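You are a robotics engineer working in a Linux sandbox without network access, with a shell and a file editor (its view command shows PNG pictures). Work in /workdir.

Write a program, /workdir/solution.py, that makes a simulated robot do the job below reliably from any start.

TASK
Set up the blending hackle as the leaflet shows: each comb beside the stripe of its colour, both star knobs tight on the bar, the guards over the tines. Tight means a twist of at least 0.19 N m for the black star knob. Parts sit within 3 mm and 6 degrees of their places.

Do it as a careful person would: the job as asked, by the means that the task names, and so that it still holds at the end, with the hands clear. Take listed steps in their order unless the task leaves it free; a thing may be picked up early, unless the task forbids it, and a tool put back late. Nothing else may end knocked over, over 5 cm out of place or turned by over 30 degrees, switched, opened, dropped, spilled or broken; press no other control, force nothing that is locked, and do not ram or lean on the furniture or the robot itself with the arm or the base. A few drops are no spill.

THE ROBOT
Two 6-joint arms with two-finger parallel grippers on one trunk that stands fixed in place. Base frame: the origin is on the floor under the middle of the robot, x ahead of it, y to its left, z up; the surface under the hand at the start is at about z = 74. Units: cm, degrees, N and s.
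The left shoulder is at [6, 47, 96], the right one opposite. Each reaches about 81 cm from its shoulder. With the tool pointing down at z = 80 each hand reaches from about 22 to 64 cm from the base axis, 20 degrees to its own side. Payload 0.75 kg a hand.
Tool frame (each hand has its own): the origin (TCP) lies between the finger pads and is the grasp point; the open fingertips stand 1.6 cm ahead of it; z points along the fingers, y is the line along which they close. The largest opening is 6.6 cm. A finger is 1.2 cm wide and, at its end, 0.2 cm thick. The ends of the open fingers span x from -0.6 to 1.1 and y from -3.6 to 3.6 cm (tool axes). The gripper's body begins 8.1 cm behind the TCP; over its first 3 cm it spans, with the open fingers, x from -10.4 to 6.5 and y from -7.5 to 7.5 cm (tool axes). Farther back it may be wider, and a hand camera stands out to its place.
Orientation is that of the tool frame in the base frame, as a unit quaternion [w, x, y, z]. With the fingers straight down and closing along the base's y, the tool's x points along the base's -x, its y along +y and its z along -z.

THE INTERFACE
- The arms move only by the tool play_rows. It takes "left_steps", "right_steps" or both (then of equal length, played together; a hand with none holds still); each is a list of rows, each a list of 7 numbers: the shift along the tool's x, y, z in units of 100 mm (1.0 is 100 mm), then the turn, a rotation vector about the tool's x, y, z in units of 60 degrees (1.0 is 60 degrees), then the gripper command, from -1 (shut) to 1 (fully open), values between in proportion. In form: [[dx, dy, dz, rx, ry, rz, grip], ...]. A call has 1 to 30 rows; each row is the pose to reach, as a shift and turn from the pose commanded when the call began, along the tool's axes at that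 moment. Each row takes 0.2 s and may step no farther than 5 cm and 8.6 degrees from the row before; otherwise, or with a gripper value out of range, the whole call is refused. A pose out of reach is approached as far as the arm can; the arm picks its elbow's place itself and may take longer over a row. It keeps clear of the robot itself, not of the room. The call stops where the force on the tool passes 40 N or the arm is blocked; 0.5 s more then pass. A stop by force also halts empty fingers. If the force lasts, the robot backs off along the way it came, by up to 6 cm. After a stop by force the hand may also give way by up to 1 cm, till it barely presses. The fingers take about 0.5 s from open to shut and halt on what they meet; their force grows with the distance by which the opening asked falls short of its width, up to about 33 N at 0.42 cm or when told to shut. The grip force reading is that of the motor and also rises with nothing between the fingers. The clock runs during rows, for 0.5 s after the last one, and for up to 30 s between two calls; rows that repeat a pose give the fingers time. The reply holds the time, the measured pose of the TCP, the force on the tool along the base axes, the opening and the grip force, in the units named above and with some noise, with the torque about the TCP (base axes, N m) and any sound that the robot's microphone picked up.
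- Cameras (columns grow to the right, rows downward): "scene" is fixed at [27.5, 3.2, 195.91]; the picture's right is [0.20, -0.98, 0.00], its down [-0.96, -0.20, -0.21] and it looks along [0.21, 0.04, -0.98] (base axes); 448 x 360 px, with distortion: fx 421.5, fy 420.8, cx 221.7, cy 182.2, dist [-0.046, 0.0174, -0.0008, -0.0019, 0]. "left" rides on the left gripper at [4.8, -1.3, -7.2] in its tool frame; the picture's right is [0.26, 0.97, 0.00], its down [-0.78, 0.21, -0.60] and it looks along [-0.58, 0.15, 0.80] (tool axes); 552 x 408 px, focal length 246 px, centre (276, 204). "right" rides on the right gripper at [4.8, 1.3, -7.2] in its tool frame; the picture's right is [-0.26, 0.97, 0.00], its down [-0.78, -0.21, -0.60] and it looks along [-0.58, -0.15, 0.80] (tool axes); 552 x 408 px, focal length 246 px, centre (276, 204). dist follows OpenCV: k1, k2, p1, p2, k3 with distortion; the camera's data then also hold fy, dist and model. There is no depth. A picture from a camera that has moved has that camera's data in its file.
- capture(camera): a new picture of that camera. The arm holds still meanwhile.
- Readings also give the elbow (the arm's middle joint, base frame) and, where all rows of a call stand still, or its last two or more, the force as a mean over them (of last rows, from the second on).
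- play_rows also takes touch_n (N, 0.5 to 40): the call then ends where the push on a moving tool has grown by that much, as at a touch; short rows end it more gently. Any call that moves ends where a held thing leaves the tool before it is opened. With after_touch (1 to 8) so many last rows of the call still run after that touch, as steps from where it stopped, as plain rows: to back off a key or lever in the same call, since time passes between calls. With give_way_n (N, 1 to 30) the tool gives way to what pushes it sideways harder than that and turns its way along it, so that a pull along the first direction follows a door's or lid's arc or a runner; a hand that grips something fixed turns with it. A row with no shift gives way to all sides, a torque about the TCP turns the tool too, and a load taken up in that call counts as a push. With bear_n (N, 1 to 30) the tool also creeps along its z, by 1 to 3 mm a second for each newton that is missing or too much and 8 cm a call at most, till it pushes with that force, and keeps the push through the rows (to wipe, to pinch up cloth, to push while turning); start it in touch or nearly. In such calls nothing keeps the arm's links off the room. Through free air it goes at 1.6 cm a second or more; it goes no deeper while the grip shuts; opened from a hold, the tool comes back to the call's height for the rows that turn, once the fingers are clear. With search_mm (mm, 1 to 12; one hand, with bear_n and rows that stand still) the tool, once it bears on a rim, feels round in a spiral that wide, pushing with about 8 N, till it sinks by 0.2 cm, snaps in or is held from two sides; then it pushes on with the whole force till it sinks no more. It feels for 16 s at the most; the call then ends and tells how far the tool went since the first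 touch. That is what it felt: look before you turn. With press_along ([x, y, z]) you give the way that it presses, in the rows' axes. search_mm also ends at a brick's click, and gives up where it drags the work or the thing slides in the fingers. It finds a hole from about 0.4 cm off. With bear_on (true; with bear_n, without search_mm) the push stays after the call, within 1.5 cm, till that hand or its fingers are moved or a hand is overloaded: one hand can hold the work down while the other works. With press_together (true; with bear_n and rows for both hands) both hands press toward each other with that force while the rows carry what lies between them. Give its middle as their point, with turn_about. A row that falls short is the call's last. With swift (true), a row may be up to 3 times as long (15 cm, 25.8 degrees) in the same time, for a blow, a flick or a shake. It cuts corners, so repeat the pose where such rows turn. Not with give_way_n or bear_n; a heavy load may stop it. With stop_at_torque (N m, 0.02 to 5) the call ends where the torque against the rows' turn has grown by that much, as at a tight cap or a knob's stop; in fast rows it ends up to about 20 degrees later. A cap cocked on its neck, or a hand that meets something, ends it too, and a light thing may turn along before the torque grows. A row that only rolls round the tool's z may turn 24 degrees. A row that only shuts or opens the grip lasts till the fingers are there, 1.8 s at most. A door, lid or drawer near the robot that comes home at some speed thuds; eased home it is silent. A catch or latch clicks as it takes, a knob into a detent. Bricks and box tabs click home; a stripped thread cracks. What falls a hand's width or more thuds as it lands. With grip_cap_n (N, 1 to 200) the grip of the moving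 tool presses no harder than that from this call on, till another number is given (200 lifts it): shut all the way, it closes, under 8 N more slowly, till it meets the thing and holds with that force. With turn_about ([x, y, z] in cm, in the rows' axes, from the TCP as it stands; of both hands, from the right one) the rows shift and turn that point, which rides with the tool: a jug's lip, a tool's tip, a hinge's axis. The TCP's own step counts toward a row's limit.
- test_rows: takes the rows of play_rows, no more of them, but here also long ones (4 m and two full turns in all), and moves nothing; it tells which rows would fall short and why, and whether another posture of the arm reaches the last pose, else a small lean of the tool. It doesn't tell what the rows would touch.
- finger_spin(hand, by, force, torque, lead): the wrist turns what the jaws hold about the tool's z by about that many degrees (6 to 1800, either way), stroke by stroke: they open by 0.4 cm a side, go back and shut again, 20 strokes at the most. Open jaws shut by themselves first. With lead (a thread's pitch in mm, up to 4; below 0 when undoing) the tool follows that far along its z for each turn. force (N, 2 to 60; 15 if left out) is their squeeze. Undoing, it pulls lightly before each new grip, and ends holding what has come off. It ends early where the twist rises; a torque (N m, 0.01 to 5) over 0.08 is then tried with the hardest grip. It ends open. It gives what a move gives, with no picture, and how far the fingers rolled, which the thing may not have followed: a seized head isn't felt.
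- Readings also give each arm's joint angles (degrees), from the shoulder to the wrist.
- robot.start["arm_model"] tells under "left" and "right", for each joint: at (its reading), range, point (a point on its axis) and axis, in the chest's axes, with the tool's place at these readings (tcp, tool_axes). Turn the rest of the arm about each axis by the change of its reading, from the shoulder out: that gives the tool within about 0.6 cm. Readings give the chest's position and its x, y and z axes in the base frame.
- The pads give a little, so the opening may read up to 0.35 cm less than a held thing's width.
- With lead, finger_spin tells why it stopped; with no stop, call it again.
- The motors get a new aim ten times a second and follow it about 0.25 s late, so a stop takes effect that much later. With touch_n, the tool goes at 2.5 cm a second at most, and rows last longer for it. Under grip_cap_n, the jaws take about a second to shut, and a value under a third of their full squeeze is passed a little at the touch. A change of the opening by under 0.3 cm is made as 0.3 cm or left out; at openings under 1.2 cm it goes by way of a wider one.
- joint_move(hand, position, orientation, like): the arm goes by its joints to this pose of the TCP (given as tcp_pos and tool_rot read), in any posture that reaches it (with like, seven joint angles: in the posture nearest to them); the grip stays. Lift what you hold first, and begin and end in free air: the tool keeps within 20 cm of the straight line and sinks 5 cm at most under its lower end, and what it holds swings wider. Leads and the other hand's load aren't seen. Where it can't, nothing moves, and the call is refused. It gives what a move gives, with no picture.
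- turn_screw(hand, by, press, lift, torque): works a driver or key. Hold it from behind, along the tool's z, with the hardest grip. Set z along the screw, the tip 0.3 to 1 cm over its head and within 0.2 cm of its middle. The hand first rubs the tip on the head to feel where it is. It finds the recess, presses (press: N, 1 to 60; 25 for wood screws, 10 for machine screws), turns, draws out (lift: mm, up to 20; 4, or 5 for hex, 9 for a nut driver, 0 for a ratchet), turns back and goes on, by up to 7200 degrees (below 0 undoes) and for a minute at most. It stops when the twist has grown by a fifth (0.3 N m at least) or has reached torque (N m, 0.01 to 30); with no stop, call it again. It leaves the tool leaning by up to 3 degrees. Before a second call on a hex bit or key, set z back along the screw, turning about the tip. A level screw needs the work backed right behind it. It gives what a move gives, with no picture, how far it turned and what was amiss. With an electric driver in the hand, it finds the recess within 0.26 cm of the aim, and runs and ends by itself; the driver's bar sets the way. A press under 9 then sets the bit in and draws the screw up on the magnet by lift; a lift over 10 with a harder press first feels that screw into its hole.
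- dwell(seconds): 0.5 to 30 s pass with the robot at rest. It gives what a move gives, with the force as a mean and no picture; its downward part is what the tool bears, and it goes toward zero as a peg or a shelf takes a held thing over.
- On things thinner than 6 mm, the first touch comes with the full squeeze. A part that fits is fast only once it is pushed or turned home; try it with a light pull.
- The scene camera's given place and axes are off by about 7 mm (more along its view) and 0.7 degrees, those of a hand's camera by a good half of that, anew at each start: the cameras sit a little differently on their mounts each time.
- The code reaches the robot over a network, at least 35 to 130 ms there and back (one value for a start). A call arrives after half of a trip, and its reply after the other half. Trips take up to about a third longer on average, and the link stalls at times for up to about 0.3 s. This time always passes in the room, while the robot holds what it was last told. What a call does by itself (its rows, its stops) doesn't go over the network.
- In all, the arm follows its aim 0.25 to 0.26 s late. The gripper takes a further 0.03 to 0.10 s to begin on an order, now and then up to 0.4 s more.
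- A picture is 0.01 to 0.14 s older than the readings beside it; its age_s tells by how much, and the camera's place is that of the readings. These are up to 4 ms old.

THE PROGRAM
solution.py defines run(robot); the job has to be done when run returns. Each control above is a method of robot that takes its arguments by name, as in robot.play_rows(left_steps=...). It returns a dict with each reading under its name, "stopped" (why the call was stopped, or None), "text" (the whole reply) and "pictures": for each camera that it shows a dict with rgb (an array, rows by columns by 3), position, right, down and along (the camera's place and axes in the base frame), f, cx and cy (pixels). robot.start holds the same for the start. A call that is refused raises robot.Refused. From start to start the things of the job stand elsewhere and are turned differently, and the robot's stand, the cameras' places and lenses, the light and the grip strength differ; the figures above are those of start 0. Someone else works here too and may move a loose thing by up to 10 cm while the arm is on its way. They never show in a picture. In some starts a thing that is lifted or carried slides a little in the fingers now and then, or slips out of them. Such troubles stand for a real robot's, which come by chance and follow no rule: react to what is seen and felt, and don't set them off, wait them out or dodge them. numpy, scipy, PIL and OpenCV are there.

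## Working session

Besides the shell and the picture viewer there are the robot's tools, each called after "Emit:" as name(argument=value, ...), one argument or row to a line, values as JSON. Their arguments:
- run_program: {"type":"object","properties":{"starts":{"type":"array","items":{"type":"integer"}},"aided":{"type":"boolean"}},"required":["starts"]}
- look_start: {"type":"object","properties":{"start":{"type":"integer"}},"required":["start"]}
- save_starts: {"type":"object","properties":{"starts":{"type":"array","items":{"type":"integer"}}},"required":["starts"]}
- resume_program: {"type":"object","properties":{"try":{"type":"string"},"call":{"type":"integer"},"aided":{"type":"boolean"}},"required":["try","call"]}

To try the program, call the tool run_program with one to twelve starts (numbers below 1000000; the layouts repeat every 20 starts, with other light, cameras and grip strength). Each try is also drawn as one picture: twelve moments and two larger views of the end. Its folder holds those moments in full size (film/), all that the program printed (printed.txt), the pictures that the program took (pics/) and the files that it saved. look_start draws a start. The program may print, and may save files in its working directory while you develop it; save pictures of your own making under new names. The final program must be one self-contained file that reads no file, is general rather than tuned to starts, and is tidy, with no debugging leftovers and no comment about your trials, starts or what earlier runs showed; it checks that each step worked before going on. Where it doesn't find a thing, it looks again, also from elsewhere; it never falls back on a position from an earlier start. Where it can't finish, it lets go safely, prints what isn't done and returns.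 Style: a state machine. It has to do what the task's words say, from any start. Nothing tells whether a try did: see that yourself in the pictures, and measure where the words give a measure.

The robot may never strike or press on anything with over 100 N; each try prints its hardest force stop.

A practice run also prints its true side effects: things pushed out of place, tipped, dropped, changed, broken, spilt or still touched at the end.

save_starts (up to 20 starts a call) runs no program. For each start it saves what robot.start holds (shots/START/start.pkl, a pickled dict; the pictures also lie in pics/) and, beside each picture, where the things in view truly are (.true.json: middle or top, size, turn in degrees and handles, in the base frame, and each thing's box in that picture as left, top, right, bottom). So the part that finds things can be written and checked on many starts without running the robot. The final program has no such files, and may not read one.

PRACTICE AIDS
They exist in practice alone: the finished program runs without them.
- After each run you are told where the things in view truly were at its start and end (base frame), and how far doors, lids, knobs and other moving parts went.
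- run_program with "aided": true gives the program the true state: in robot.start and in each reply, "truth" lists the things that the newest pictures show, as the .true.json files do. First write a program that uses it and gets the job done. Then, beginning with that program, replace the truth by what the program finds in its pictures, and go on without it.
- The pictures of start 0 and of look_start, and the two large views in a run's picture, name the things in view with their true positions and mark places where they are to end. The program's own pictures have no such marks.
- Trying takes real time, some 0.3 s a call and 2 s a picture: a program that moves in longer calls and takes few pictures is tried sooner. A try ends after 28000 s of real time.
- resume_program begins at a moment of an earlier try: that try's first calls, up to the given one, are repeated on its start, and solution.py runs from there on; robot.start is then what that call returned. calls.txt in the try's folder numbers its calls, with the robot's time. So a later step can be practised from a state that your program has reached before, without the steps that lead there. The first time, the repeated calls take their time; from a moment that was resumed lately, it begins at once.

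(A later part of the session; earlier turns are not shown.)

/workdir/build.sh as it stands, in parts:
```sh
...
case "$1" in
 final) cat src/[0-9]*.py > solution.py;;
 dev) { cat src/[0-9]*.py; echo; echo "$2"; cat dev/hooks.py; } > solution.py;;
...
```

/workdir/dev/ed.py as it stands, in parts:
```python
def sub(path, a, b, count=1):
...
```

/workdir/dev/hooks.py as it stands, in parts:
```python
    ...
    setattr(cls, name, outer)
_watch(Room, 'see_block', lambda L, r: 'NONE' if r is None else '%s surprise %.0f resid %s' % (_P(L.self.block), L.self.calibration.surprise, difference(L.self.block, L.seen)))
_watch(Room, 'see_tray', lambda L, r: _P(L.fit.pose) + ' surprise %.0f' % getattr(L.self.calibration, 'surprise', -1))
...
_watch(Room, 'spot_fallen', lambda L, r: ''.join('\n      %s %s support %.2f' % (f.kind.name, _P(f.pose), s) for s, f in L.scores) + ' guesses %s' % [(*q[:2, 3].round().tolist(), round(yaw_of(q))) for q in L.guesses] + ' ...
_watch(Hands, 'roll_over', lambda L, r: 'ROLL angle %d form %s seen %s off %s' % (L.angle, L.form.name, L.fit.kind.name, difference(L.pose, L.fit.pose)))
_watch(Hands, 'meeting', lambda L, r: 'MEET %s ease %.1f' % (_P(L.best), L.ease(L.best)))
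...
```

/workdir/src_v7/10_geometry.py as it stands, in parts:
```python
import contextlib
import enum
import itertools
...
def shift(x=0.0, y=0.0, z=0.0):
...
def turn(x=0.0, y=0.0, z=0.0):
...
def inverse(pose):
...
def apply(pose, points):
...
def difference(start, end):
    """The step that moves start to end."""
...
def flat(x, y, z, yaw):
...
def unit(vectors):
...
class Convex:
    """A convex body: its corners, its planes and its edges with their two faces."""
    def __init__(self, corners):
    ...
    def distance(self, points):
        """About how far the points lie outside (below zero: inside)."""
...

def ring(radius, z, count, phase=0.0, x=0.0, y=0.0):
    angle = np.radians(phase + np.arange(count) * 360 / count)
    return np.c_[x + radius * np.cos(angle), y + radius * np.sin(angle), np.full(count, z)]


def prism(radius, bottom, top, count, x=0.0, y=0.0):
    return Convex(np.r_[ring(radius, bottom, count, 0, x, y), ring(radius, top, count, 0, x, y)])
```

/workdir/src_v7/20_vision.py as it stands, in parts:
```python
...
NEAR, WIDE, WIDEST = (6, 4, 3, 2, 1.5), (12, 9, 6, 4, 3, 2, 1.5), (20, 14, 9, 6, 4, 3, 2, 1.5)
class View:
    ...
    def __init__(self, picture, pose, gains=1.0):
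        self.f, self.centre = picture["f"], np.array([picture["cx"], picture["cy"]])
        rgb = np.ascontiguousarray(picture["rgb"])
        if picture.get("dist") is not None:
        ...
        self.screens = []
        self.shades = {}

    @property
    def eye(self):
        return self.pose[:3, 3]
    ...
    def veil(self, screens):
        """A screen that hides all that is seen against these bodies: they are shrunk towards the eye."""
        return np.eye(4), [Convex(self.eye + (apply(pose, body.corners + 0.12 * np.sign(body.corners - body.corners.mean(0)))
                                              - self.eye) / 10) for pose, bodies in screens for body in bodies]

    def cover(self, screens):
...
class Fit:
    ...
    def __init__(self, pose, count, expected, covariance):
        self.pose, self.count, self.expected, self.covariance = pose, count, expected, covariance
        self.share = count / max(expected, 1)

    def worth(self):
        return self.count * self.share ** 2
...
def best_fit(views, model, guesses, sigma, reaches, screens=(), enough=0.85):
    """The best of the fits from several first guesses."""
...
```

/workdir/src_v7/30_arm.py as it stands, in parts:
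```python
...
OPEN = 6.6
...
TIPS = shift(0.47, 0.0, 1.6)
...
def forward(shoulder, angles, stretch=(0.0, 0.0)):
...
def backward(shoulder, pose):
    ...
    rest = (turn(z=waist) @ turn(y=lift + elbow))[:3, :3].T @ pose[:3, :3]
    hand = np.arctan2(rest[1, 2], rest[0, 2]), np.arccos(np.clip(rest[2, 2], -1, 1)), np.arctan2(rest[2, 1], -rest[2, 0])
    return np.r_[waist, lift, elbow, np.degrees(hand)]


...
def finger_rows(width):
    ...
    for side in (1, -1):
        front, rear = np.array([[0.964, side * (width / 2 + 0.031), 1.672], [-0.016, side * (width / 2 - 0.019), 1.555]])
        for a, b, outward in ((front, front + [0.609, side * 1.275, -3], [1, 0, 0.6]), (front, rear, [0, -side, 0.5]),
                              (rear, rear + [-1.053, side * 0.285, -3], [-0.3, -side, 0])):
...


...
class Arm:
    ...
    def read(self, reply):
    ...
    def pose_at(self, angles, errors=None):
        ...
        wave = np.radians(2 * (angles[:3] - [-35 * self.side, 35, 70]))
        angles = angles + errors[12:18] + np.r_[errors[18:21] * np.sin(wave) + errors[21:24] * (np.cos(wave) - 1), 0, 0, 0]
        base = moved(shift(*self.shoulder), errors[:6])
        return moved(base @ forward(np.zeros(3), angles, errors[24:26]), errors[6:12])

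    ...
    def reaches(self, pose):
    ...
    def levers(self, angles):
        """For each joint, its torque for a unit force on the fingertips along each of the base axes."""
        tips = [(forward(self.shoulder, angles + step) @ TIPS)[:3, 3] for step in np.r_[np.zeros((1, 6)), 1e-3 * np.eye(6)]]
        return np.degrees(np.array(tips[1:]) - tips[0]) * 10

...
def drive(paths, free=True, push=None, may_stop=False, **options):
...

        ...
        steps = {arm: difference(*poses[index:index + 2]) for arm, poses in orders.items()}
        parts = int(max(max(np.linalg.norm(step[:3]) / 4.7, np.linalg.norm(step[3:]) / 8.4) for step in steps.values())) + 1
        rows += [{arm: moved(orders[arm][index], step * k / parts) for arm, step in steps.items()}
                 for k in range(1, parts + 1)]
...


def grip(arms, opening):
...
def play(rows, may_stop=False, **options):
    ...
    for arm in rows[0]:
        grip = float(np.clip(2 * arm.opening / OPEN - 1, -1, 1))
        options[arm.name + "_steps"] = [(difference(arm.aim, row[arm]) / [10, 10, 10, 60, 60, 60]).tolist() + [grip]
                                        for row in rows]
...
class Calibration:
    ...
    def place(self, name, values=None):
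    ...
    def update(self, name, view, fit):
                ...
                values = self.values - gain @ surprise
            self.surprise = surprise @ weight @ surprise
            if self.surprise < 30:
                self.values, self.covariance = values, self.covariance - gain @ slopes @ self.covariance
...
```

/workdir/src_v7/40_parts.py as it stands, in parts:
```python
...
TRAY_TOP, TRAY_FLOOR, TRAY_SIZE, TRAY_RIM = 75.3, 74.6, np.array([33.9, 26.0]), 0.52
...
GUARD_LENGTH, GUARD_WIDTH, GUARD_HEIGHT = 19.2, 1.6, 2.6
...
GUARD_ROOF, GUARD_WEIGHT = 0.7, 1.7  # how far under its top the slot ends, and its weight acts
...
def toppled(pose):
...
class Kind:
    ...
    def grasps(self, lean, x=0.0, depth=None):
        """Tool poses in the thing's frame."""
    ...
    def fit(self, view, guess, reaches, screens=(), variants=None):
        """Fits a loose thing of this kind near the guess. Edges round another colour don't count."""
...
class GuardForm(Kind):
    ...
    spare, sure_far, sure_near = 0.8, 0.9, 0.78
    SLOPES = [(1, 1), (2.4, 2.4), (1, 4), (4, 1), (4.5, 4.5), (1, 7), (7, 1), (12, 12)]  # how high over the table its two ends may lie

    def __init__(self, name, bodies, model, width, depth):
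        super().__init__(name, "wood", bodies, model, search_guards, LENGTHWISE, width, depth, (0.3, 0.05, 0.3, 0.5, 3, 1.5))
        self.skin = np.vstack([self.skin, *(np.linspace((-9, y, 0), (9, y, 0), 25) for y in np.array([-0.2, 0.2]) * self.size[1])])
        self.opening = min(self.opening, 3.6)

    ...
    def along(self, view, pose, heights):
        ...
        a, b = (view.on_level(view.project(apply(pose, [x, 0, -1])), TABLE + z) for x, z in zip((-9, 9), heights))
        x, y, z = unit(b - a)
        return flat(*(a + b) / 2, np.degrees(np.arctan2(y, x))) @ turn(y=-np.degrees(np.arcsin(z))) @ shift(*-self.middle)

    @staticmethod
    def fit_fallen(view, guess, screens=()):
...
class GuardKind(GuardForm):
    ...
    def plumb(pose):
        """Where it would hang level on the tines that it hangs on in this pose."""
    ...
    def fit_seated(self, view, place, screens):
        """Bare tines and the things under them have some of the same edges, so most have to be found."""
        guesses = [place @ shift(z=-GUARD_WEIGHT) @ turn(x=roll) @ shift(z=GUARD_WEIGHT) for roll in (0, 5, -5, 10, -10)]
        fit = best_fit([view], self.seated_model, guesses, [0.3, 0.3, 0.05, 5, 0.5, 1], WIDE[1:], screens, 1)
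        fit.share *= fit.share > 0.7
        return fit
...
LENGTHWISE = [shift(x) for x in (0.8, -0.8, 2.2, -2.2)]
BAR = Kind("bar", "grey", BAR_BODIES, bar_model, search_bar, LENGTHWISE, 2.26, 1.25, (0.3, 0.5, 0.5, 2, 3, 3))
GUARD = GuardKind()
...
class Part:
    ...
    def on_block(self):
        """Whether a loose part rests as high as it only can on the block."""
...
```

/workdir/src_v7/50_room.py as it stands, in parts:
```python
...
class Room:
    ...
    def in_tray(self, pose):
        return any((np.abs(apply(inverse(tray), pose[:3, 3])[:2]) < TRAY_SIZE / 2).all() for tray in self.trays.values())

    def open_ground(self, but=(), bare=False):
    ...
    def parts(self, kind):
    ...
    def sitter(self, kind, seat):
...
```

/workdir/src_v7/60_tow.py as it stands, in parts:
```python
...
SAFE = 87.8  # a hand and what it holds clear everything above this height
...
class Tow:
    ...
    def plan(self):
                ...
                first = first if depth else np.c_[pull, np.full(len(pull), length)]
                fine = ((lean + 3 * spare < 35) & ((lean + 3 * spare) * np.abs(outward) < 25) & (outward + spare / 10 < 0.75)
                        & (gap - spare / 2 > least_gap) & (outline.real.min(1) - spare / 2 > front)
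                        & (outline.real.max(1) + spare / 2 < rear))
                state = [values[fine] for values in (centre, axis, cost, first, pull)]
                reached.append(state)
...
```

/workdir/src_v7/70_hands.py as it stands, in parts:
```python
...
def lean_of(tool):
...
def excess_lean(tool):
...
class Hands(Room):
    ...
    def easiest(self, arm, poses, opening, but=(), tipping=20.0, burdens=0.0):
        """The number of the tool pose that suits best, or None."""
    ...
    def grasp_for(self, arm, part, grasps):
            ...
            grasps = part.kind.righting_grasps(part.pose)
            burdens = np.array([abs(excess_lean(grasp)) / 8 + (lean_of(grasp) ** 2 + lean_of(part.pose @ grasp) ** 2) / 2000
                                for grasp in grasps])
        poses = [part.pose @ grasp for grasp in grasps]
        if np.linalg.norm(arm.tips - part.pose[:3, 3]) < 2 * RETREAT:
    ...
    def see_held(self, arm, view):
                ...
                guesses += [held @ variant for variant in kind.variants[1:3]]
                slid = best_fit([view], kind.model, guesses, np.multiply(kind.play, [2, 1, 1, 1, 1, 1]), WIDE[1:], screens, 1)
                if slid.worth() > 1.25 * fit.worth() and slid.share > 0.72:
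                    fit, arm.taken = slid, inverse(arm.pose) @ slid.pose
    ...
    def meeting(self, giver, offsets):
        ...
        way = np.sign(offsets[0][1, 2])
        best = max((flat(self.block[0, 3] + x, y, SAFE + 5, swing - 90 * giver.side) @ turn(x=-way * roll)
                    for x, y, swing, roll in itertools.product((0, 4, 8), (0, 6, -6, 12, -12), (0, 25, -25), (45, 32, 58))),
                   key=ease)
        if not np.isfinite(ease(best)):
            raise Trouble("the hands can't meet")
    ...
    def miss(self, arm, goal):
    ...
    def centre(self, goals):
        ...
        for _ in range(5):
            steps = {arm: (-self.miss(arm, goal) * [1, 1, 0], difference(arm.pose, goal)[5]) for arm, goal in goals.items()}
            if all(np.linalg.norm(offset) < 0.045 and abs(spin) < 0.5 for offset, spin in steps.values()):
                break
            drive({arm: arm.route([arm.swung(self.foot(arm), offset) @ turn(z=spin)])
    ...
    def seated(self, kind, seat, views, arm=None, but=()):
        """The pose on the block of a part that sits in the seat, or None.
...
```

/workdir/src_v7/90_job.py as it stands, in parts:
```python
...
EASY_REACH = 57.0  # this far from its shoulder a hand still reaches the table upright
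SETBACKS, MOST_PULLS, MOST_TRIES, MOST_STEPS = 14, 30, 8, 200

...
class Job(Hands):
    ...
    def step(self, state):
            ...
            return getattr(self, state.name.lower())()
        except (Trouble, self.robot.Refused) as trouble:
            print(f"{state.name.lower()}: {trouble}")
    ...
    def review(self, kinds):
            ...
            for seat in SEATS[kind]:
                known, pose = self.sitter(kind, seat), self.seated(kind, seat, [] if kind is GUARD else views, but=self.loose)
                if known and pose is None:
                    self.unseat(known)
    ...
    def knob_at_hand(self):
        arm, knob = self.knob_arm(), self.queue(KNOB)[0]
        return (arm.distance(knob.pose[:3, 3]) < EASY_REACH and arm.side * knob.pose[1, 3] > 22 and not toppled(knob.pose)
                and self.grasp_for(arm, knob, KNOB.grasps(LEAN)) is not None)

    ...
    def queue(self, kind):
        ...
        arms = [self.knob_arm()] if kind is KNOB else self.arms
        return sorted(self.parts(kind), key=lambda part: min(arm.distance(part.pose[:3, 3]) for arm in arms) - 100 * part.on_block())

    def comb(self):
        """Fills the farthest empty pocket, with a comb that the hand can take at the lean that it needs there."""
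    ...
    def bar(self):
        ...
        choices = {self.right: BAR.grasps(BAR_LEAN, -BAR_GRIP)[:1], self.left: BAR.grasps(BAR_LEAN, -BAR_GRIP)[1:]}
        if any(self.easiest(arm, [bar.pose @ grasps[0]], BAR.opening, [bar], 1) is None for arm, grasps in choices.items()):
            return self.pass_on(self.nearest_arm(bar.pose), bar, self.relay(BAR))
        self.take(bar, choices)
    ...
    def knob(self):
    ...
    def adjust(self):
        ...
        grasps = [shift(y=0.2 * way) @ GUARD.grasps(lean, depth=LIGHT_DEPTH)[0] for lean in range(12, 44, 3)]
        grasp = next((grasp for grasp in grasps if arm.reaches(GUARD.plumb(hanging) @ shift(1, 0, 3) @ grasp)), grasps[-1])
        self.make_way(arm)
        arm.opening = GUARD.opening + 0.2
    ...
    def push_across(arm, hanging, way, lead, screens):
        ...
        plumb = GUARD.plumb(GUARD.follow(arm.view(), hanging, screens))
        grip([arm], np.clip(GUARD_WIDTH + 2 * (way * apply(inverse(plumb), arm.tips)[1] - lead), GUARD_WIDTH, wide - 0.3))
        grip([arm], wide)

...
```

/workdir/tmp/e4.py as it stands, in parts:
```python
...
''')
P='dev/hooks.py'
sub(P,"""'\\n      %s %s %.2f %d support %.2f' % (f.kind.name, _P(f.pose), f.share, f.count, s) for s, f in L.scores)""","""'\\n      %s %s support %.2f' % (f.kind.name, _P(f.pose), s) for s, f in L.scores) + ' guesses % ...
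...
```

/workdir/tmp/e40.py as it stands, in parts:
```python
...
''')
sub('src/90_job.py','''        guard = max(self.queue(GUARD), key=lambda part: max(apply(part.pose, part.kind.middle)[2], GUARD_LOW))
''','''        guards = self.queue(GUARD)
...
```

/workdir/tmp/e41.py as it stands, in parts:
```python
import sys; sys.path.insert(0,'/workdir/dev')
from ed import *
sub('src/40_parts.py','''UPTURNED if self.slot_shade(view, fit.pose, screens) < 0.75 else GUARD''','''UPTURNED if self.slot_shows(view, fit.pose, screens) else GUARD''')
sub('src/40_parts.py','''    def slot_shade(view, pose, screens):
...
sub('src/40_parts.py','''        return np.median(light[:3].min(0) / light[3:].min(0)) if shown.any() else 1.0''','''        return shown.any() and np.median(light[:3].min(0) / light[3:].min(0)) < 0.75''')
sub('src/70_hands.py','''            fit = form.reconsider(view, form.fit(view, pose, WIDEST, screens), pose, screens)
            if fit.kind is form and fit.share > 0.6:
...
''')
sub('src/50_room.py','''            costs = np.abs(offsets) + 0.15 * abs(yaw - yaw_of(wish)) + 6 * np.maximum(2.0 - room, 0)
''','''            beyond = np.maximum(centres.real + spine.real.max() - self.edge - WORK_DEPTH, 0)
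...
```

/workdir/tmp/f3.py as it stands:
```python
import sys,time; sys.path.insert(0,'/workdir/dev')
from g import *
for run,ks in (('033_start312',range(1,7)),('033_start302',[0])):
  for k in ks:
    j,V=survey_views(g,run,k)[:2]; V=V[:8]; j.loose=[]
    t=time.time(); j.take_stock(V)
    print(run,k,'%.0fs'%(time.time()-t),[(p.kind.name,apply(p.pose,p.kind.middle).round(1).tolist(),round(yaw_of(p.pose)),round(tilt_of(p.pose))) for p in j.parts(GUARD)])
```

```bash
cd /workdir && cat > tmp/e42.py <<'EOF'
import sys; sys.path.insert(0,'/workdir/dev')
from ed import *
sub('src/10_geometry.py','import contextlib\n','''"""Sets up the blending hackle in the leaflet's order: blue combs, red combs, bar, star knobs, guards.

The hand cameras find each thing by fitting its edges, and so also correct the arms' readings. The block is drawn
to where both arms reach it. Each part is looked at before it is taken, in the fingers, and once it is in its place.
The state machine is the class Job at the end.
"""

import contextlib
''')
sub('src/10_geometry.py','''def ring(radius, z, count, phase=0.0, x=0.0, y=0.0):
    angle = np.radians(phase + np.arange(count) * 360 / count)
    return np.c_[x + radius * np.cos(angle), y + radius * np.sin(angle), np.full(count, z)]


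def prism(radius, bottom, top, count, x=0.0, y=0.0):
    return Convex(np.r_[ring(radius, bottom, count, 0, x, y), ring(radius, top, count, 0, x, y)])

''','''def ring(radius, z, count, phase=0.0):
    angle = np.radians(phase + np.arange(count) * 360 / count)
    return np.c_[radius * np.cos(angle), radius * np.sin(angle), np.full(count, z)]


def prism(radius, bottom, top, count):
    return Convex(np.r_[ring(radius, bottom, count), ring(radius, top, count)])

''')
sub('src/20_vision.py','''        return np.eye(4), [Convex(self.eye + (apply(pose, body.corners + 0.12 * np.sign(body.corners - body.corners.mean(0)))
                                              - self.eye) / 10) for pose, bodies in screens for body in bodies]
''','''        swollen = [apply(pose, body.corners + 0.12 * np.sign(body.corners - body.corners.mean(0)))
                   for pose, bodies in screens for body in bodies]
        return np.eye(4), [Convex(self.eye + (corners - self.eye) / 10) for corners in swollen]
''')
sub('src/20_vision.py','''        self.shades = {}

    @property''','''        self.shades = {}
        self.arm = self.angles = self.block = None  # whose camera it is, that arm's joints, and the block as seen here

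    @property''')
sub('src/20_vision.py','''        self.share = count / max(expected, 1)
''','''        self.share = count / max(expected, 1)
        self.kind = None
''')
sub('src/30_arm.py','''    hand = np.arctan2(rest[1, 2], rest[0, 2]), np.arccos(np.clip(rest[2, 2], -1, 1)), np.arctan2(rest[2, 1], -rest[2, 0])
    return np.r_[waist, lift, elbow, np.degrees(hand)]''','''    roll, spin = np.arctan2(rest[1, 2], rest[0, 2]), np.arctan2(rest[2, 1], -rest[2, 0])
    return np.r_[waist, lift, elbow, np.degrees([roll, np.arccos(np.clip(rest[2, 2], -1, 1)), spin])]''')
sub('src/30_arm.py','''        front, rear = np.array([[0.964, side * (width / 2 + 0.031), 1.672], [-0.016, side * (width / 2 - 0.019), 1.555]])
''','''        front = np.array([0.964, side * (width / 2 + 0.031), 1.672])
        rear = np.array([-0.016, side * (width / 2 - 0.019), 1.555])
''')
sub('src/30_arm.py','''        angles = angles + errors[12:18] + np.r_[errors[18:21] * np.sin(wave) + errors[21:24] * (np.cos(wave) - 1), 0, 0, 0]
''','''        swing = errors[18:21] * np.sin(wave) + errors[21:24] * (np.cos(wave) - 1)
        angles = angles + errors[12:18] + np.r_[swing, 0, 0, 0]
''')
sub('src/30_arm.py','''        tips = [(forward(self.shoulder, angles + step) @ TIPS)[:3, 3] for step in np.r_[np.zeros((1, 6)), 1e-3 * np.eye(6)]]
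''','''        steps = np.r_[np.zeros((1, 6)), 1e-3 * np.eye(6)]
        tips = [(forward(self.shoulder, angles + step) @ TIPS)[:3, 3] for step in steps]
''')
sub('src/30_arm.py','''        parts = int(max(max(np.linalg.norm(step[:3]) / 4.7, np.linalg.norm(step[3:]) / 8.4) for step in steps.values())) + 1
''','''        parts = 1 + int(max(max(np.linalg.norm(step[:3]) / 4.7, np.linalg.norm(step[3:]) / 8.4)
                            for step in steps.values()))
''')
sub('src/30_arm.py','''            self.surprise = surprise @ weight @ surprise
            if self.surprise < 30:''','''            if surprise @ weight @ surprise < 30:''')
sub('src/30_arm.py','''        grip = float(np.clip(2 * arm.opening / OPEN - 1, -1, 1))
        options[arm.name + "_steps"] = [(difference(arm.aim, row[arm]) / [10, 10, 10, 60, 60, 60]).tolist() + [grip]''','''        jaws = float(np.clip(2 * arm.opening / OPEN - 1, -1, 1))
        options[arm.name + "_steps"] = [(difference(arm.aim, row[arm]) / [10, 10, 10, 60, 60, 60]).tolist() + [jaws]''')
sub('src/40_parts.py','''    SLOPES = [(1, 1), (2.4, 2.4), (1, 4), (4, 1), (4.5, 4.5), (1, 7), (7, 1), (12, 12)]  # how high over the table its two ends may lie
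''','''    # How high over the table its two ends may lie.
    SLOPES = [(1, 1), (2.4, 2.4), (1, 4), (4, 1), (4.5, 4.5), (1, 7), (7, 1), (12, 12)]
''')
sub('src/40_parts.py','''        super().__init__(name, "wood", bodies, model, search_guards, LENGTHWISE, width, depth, (0.3, 0.05, 0.3, 0.5, 3, 1.5))
        self.skin = np.vstack([self.skin, *(np.linspace((-9, y, 0), (9, y, 0), 25) for y in np.array([-0.2, 0.2]) * self.size[1])])
''','''        play = (0.3, 0.05, 0.3, 0.5, 3, 1.5)
        super().__init__(name, "wood", bodies, model, search_guards, LENGTHWISE, width, depth, play)
        face = [np.linspace((-9, y, 0), (9, y, 0), 25) for y in (0.2 * self.size[1], -0.2 * self.size[1])]
        self.skin = np.vstack([self.skin, *face])
''')
sub('src/40_parts.py','''        x, y, z = unit(b - a)
        return flat(*(a + b) / 2, np.degrees(np.arctan2(y, x))) @ turn(y=-np.degrees(np.arcsin(z))) @ shift(*-self.middle)
''','''        x, y, z = unit(b - a)
        yaw, slope = np.degrees([np.arctan2(y, x), np.arcsin(z)])
        return flat(*(a + b) / 2, yaw) @ turn(y=-slope) @ shift(*-self.middle)
''')
sub('src/40_parts.py','''        guesses = [place @ shift(z=-GUARD_WEIGHT) @ turn(x=roll) @ shift(z=GUARD_WEIGHT) for roll in (0, 5, -5, 10, -10)]
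''','''        guesses = [place @ shift(z=-GUARD_WEIGHT) @ turn(x=roll) @ shift(z=GUARD_WEIGHT)
                   for roll in (0, 5, -5, 10, -10)]
''')
sub('src/50_room.py','''        return any((np.abs(apply(inverse(tray), pose[:3, 3])[:2]) < TRAY_SIZE / 2).all() for tray in self.trays.values())
''','''        offsets = [apply(inverse(tray), pose[:3, 3])[:2] for tray in self.trays.values()]
        return any((np.abs(offset) < TRAY_SIZE / 2).all() for offset in offsets)
''')
sub('src/60_tow.py','''                fine = ((lean + 3 * spare < 35) & ((lean + 3 * spare) * np.abs(outward) < 25) & (outward + spare / 10 < 0.75)
                        & (gap - spare / 2 > least_gap) & (outline.real.min(1) - spare / 2 > front)
                        & (outline.real.max(1) + spare / 2 < rear))
''','''                fine = ((lean + 3 * spare < 35) & ((lean + 3 * spare) * np.abs(outward) < 25)
                        & (outward + spare / 10 < 0.75) & (gap - spare / 2 > least_gap)
                        & (outline.real.min(1) - spare / 2 > front) & (outline.real.max(1) + spare / 2 < rear))
''')
sub('src/70_hands.py','''            burdens = np.array([abs(excess_lean(grasp)) / 8 + (lean_of(grasp) ** 2 + lean_of(part.pose @ grasp) ** 2) / 2000
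                                for grasp in grasps])
''','''            burdens = np.array([(lean_of(grasp) ** 2 + lean_of(part.pose @ grasp) ** 2) / 2000
                                + abs(excess_lean(grasp)) / 8 for grasp in grasps])
''')
sub('src/70_hands.py','''                slid = best_fit([view], kind.model, guesses, np.multiply(kind.play, [2, 1, 1, 1, 1, 1]), WIDE[1:], screens, 1)
''','''                sigma = np.multiply(kind.play, [2, 1, 1, 1, 1, 1])
                slid = best_fit([view], kind.model, guesses, sigma, WIDE[1:], screens, 1)
''')
sub('src/70_hands.py','''        best = max((flat(self.block[0, 3] + x, y, SAFE + 5, swing - 90 * giver.side) @ turn(x=-way * roll)
                    for x, y, swing, roll in itertools.product((0, 4, 8), (0, 6, -6, 12, -12), (0, 25, -25), (45, 32, 58))),
                   key=ease)
''','''        choices = itertools.product((0, 4, 8), (0, 6, -6, 12, -12), (0, 25, -25), (45, 32, 58))
        best = max((flat(self.block[0, 3] + x, y, SAFE + 5, swing - 90 * giver.side) @ turn(x=-way * roll)
                    for x, y, swing, roll in choices), key=ease)
''')
sub('src/70_hands.py','''            steps = {arm: (-self.miss(arm, goal) * [1, 1, 0], difference(arm.pose, goal)[5]) for arm, goal in goals.items()}
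''','''            steps = {arm: (-self.miss(arm, goal) * [1, 1, 0], difference(arm.pose, goal)[5])
                     for arm, goal in goals.items()}
''')
sub('src/90_job.py','''                known, pose = self.sitter(kind, seat), self.seated(kind, seat, [] if kind is GUARD else views, but=self.loose)
''','''                known = self.sitter(kind, seat)
                pose = self.seated(kind, seat, [] if kind is GUARD else views, but=self.loose)
''')
sub('src/90_job.py','''        return (arm.distance(knob.pose[:3, 3]) < EASY_REACH and arm.side * knob.pose[1, 3] > 22 and not toppled(knob.pose)
                and self.grasp_for''','''        return (arm.distance(knob.pose[:3, 3]) < EASY_REACH and arm.side * knob.pose[1, 3] > 22
                and not toppled(knob.pose) and self.grasp_for''')
sub('src/90_job.py','''        return sorted(self.parts(kind), key=lambda part: min(arm.distance(part.pose[:3, 3]) for arm in arms) - 100 * part.on_block())
''','''        return sorted(self.parts(kind),
                      key=lambda part: (not part.on_block(), min(arm.distance(part.pose[:3, 3]) for arm in arms)))
''')
sub('src/90_job.py','''        if any(self.easiest(arm, [bar.pose @ grasps[0]], BAR.opening, [bar], 1) is None for arm, grasps in choices.items()):
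''','''        if any(self.easiest(arm, [bar.pose @ grasp], BAR.opening, [bar], 1) is None
               for arm, (grasp,) in choices.items()):
''')
sub('src/90_job.py','''        grasp = next((grasp for grasp in grasps if arm.reaches(GUARD.plumb(hanging) @ shift(1, 0, 3) @ grasp)), grasps[-1])
''','''        farthest = GUARD.plumb(hanging) @ shift(1, 0, 3)
        grasp = next((grasp for grasp in grasps if arm.reaches(farthest @ grasp)), grasps[-1])
''')
sub('src/90_job.py','''        grip([arm], np.clip(GUARD_WIDTH + 2 * (way * apply(inverse(plumb), arm.tips)[1] - lead), GUARD_WIDTH, wide - 0.3))
''','''        beyond = way * apply(inverse(plumb), arm.tips)[1] - lead
        grip([arm], np.clip(GUARD_WIDTH + 2 * beyond, GUARD_WIDTH, wide - 0.3))
''')
sub('src/90_job.py','SETBACKS, MOST_PULLS, MOST_TRIES, MOST_STEPS = 14, 30, 8, 200','SETBACKS, MOST_PULLS, MOST_TRIES, MOST_STEPS = 20, 30, 8, 200')
sub('dev/hooks.py',"L.self.calibration.surprise,","0,")
sub('dev/hooks.py',"L.fit.kind.name, difference(L.pose","L.form.name, difference(L.pose")
EOF
python tmp/e42.py; awk 'length>120 {print FILENAME":"FNR":"$0}' src/*.py; grep -n "ring(\|prism(" src/*.py | cut -c1-140; for f in src/*.py; do echo "$f head: $(head -2 $f | tr '\n' '|' | cut -c1-20) tail: $(tail -2 $f | tr '\n' '|' | rev | cut -c1-6 | rev)"; done
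```

```text
src/10_geometry.py:125:def ring(radius, z, count, phase=0.0):
src/10_geometry.py:130:def prism(radius, bottom, top, count):
src/10_geometry.py:131:    return Convex(np.r_[ring(radius, bottom, count), ring(radius, top, count)])
src/20_vision.py:183:    outward = ring(1.0, 0.0, count)
src/30_arm.py:76:PALM, WRIST = box(16.9, 15, -18, -8.1, x=-1.95), prism(5.5, -24, -18, 8)
src/30_arm.py:146:        radial = flat(*tips, self.bearing(tips))
src/30_arm.py:159:    def bearing(self, point):
src/40_parts.py:107:KNOB_BODIES = [Convex(np.vstack([ring(KNOB_RADIUS, z, 6, phase) for z in (-1.09, -0.08) for phase in (6.2, -6.2)]
src/40_parts.py:108:                                + [ring(1.23, 0, 12, 15)])), prism(0.68, -KNOB_HEIGHT, -1.08, 12)]
src/40_parts.py:171:                 for way in ring(1 / plan.cell, 0, 12)[:, :2]]
src/70_hands.py:6:TRIALS = np.r_[np.zeros((3, 2)), ring(0.1, 0, 4)[:, :2], ring(0.18, 0, 4, 45)[:, :2]]  # offsets from a seat, in turn
src/90_job.py:140:        bearing = arm.bearing(point)
src/10_geometry.py head: """Sets up the blend tail: 
src/20_vision.py head: |# ----------------- tail: 
src/30_arm.py head: |# ----------------- tail: 
src/40_parts.py head: |# ----------------- tail: 
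src/50_room.py head: || tail: 
src/60_tow.py head: || tail: 
src/70_hands.py head: || tail: 
src/90_job.py head: || tail: bash: rev: command not found
bash: rev: command not found
bash: rev: command not found
bash: rev: command not found
bash: rev: command not found
bash: rev: command not found
bash: rev: command not found
bash: rev: command not found
bash: rev: command not found
bash: rev: command not found
bash: rev: command not found
bash: rev: command not found
bash: rev: command not found
bash: rev: command not found
bash: rev: command not found
bash: rev: command not found
```

```bash
cd /workdir && python - <<'EOF'
import sys,glob,re
sys.path.insert(0,'/workdir/dev')
from ed import *
sub('src/90_job.py','except (Trouble, self.robot.Refused) as trouble:','except (Trouble, self.robot.Refused, ValueError, LookupError) as trouble:')
for f in sorted(glob.glob('src/[0-9]*.py')):
    s=open(f).read().strip('\n')+'\n'
    if not f.endswith('10_geometry.py'): s='\n\n'+s
    open(f,'w').write(s)
EOF
./build.sh dev "STOP = lambda j, s: j.setbacks > 9 or max(a.reply['clock'] for a in j.arms) > 2800" && rm -rf src_v7 && cp -r src src_v7 && timeout 300 python tmp/f3.py 2>&1 | tail -5 | cut -c1-200; df -h /workdir | tail -1
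```

```text
/dev/vda        252G   18G   64G  22% /
```

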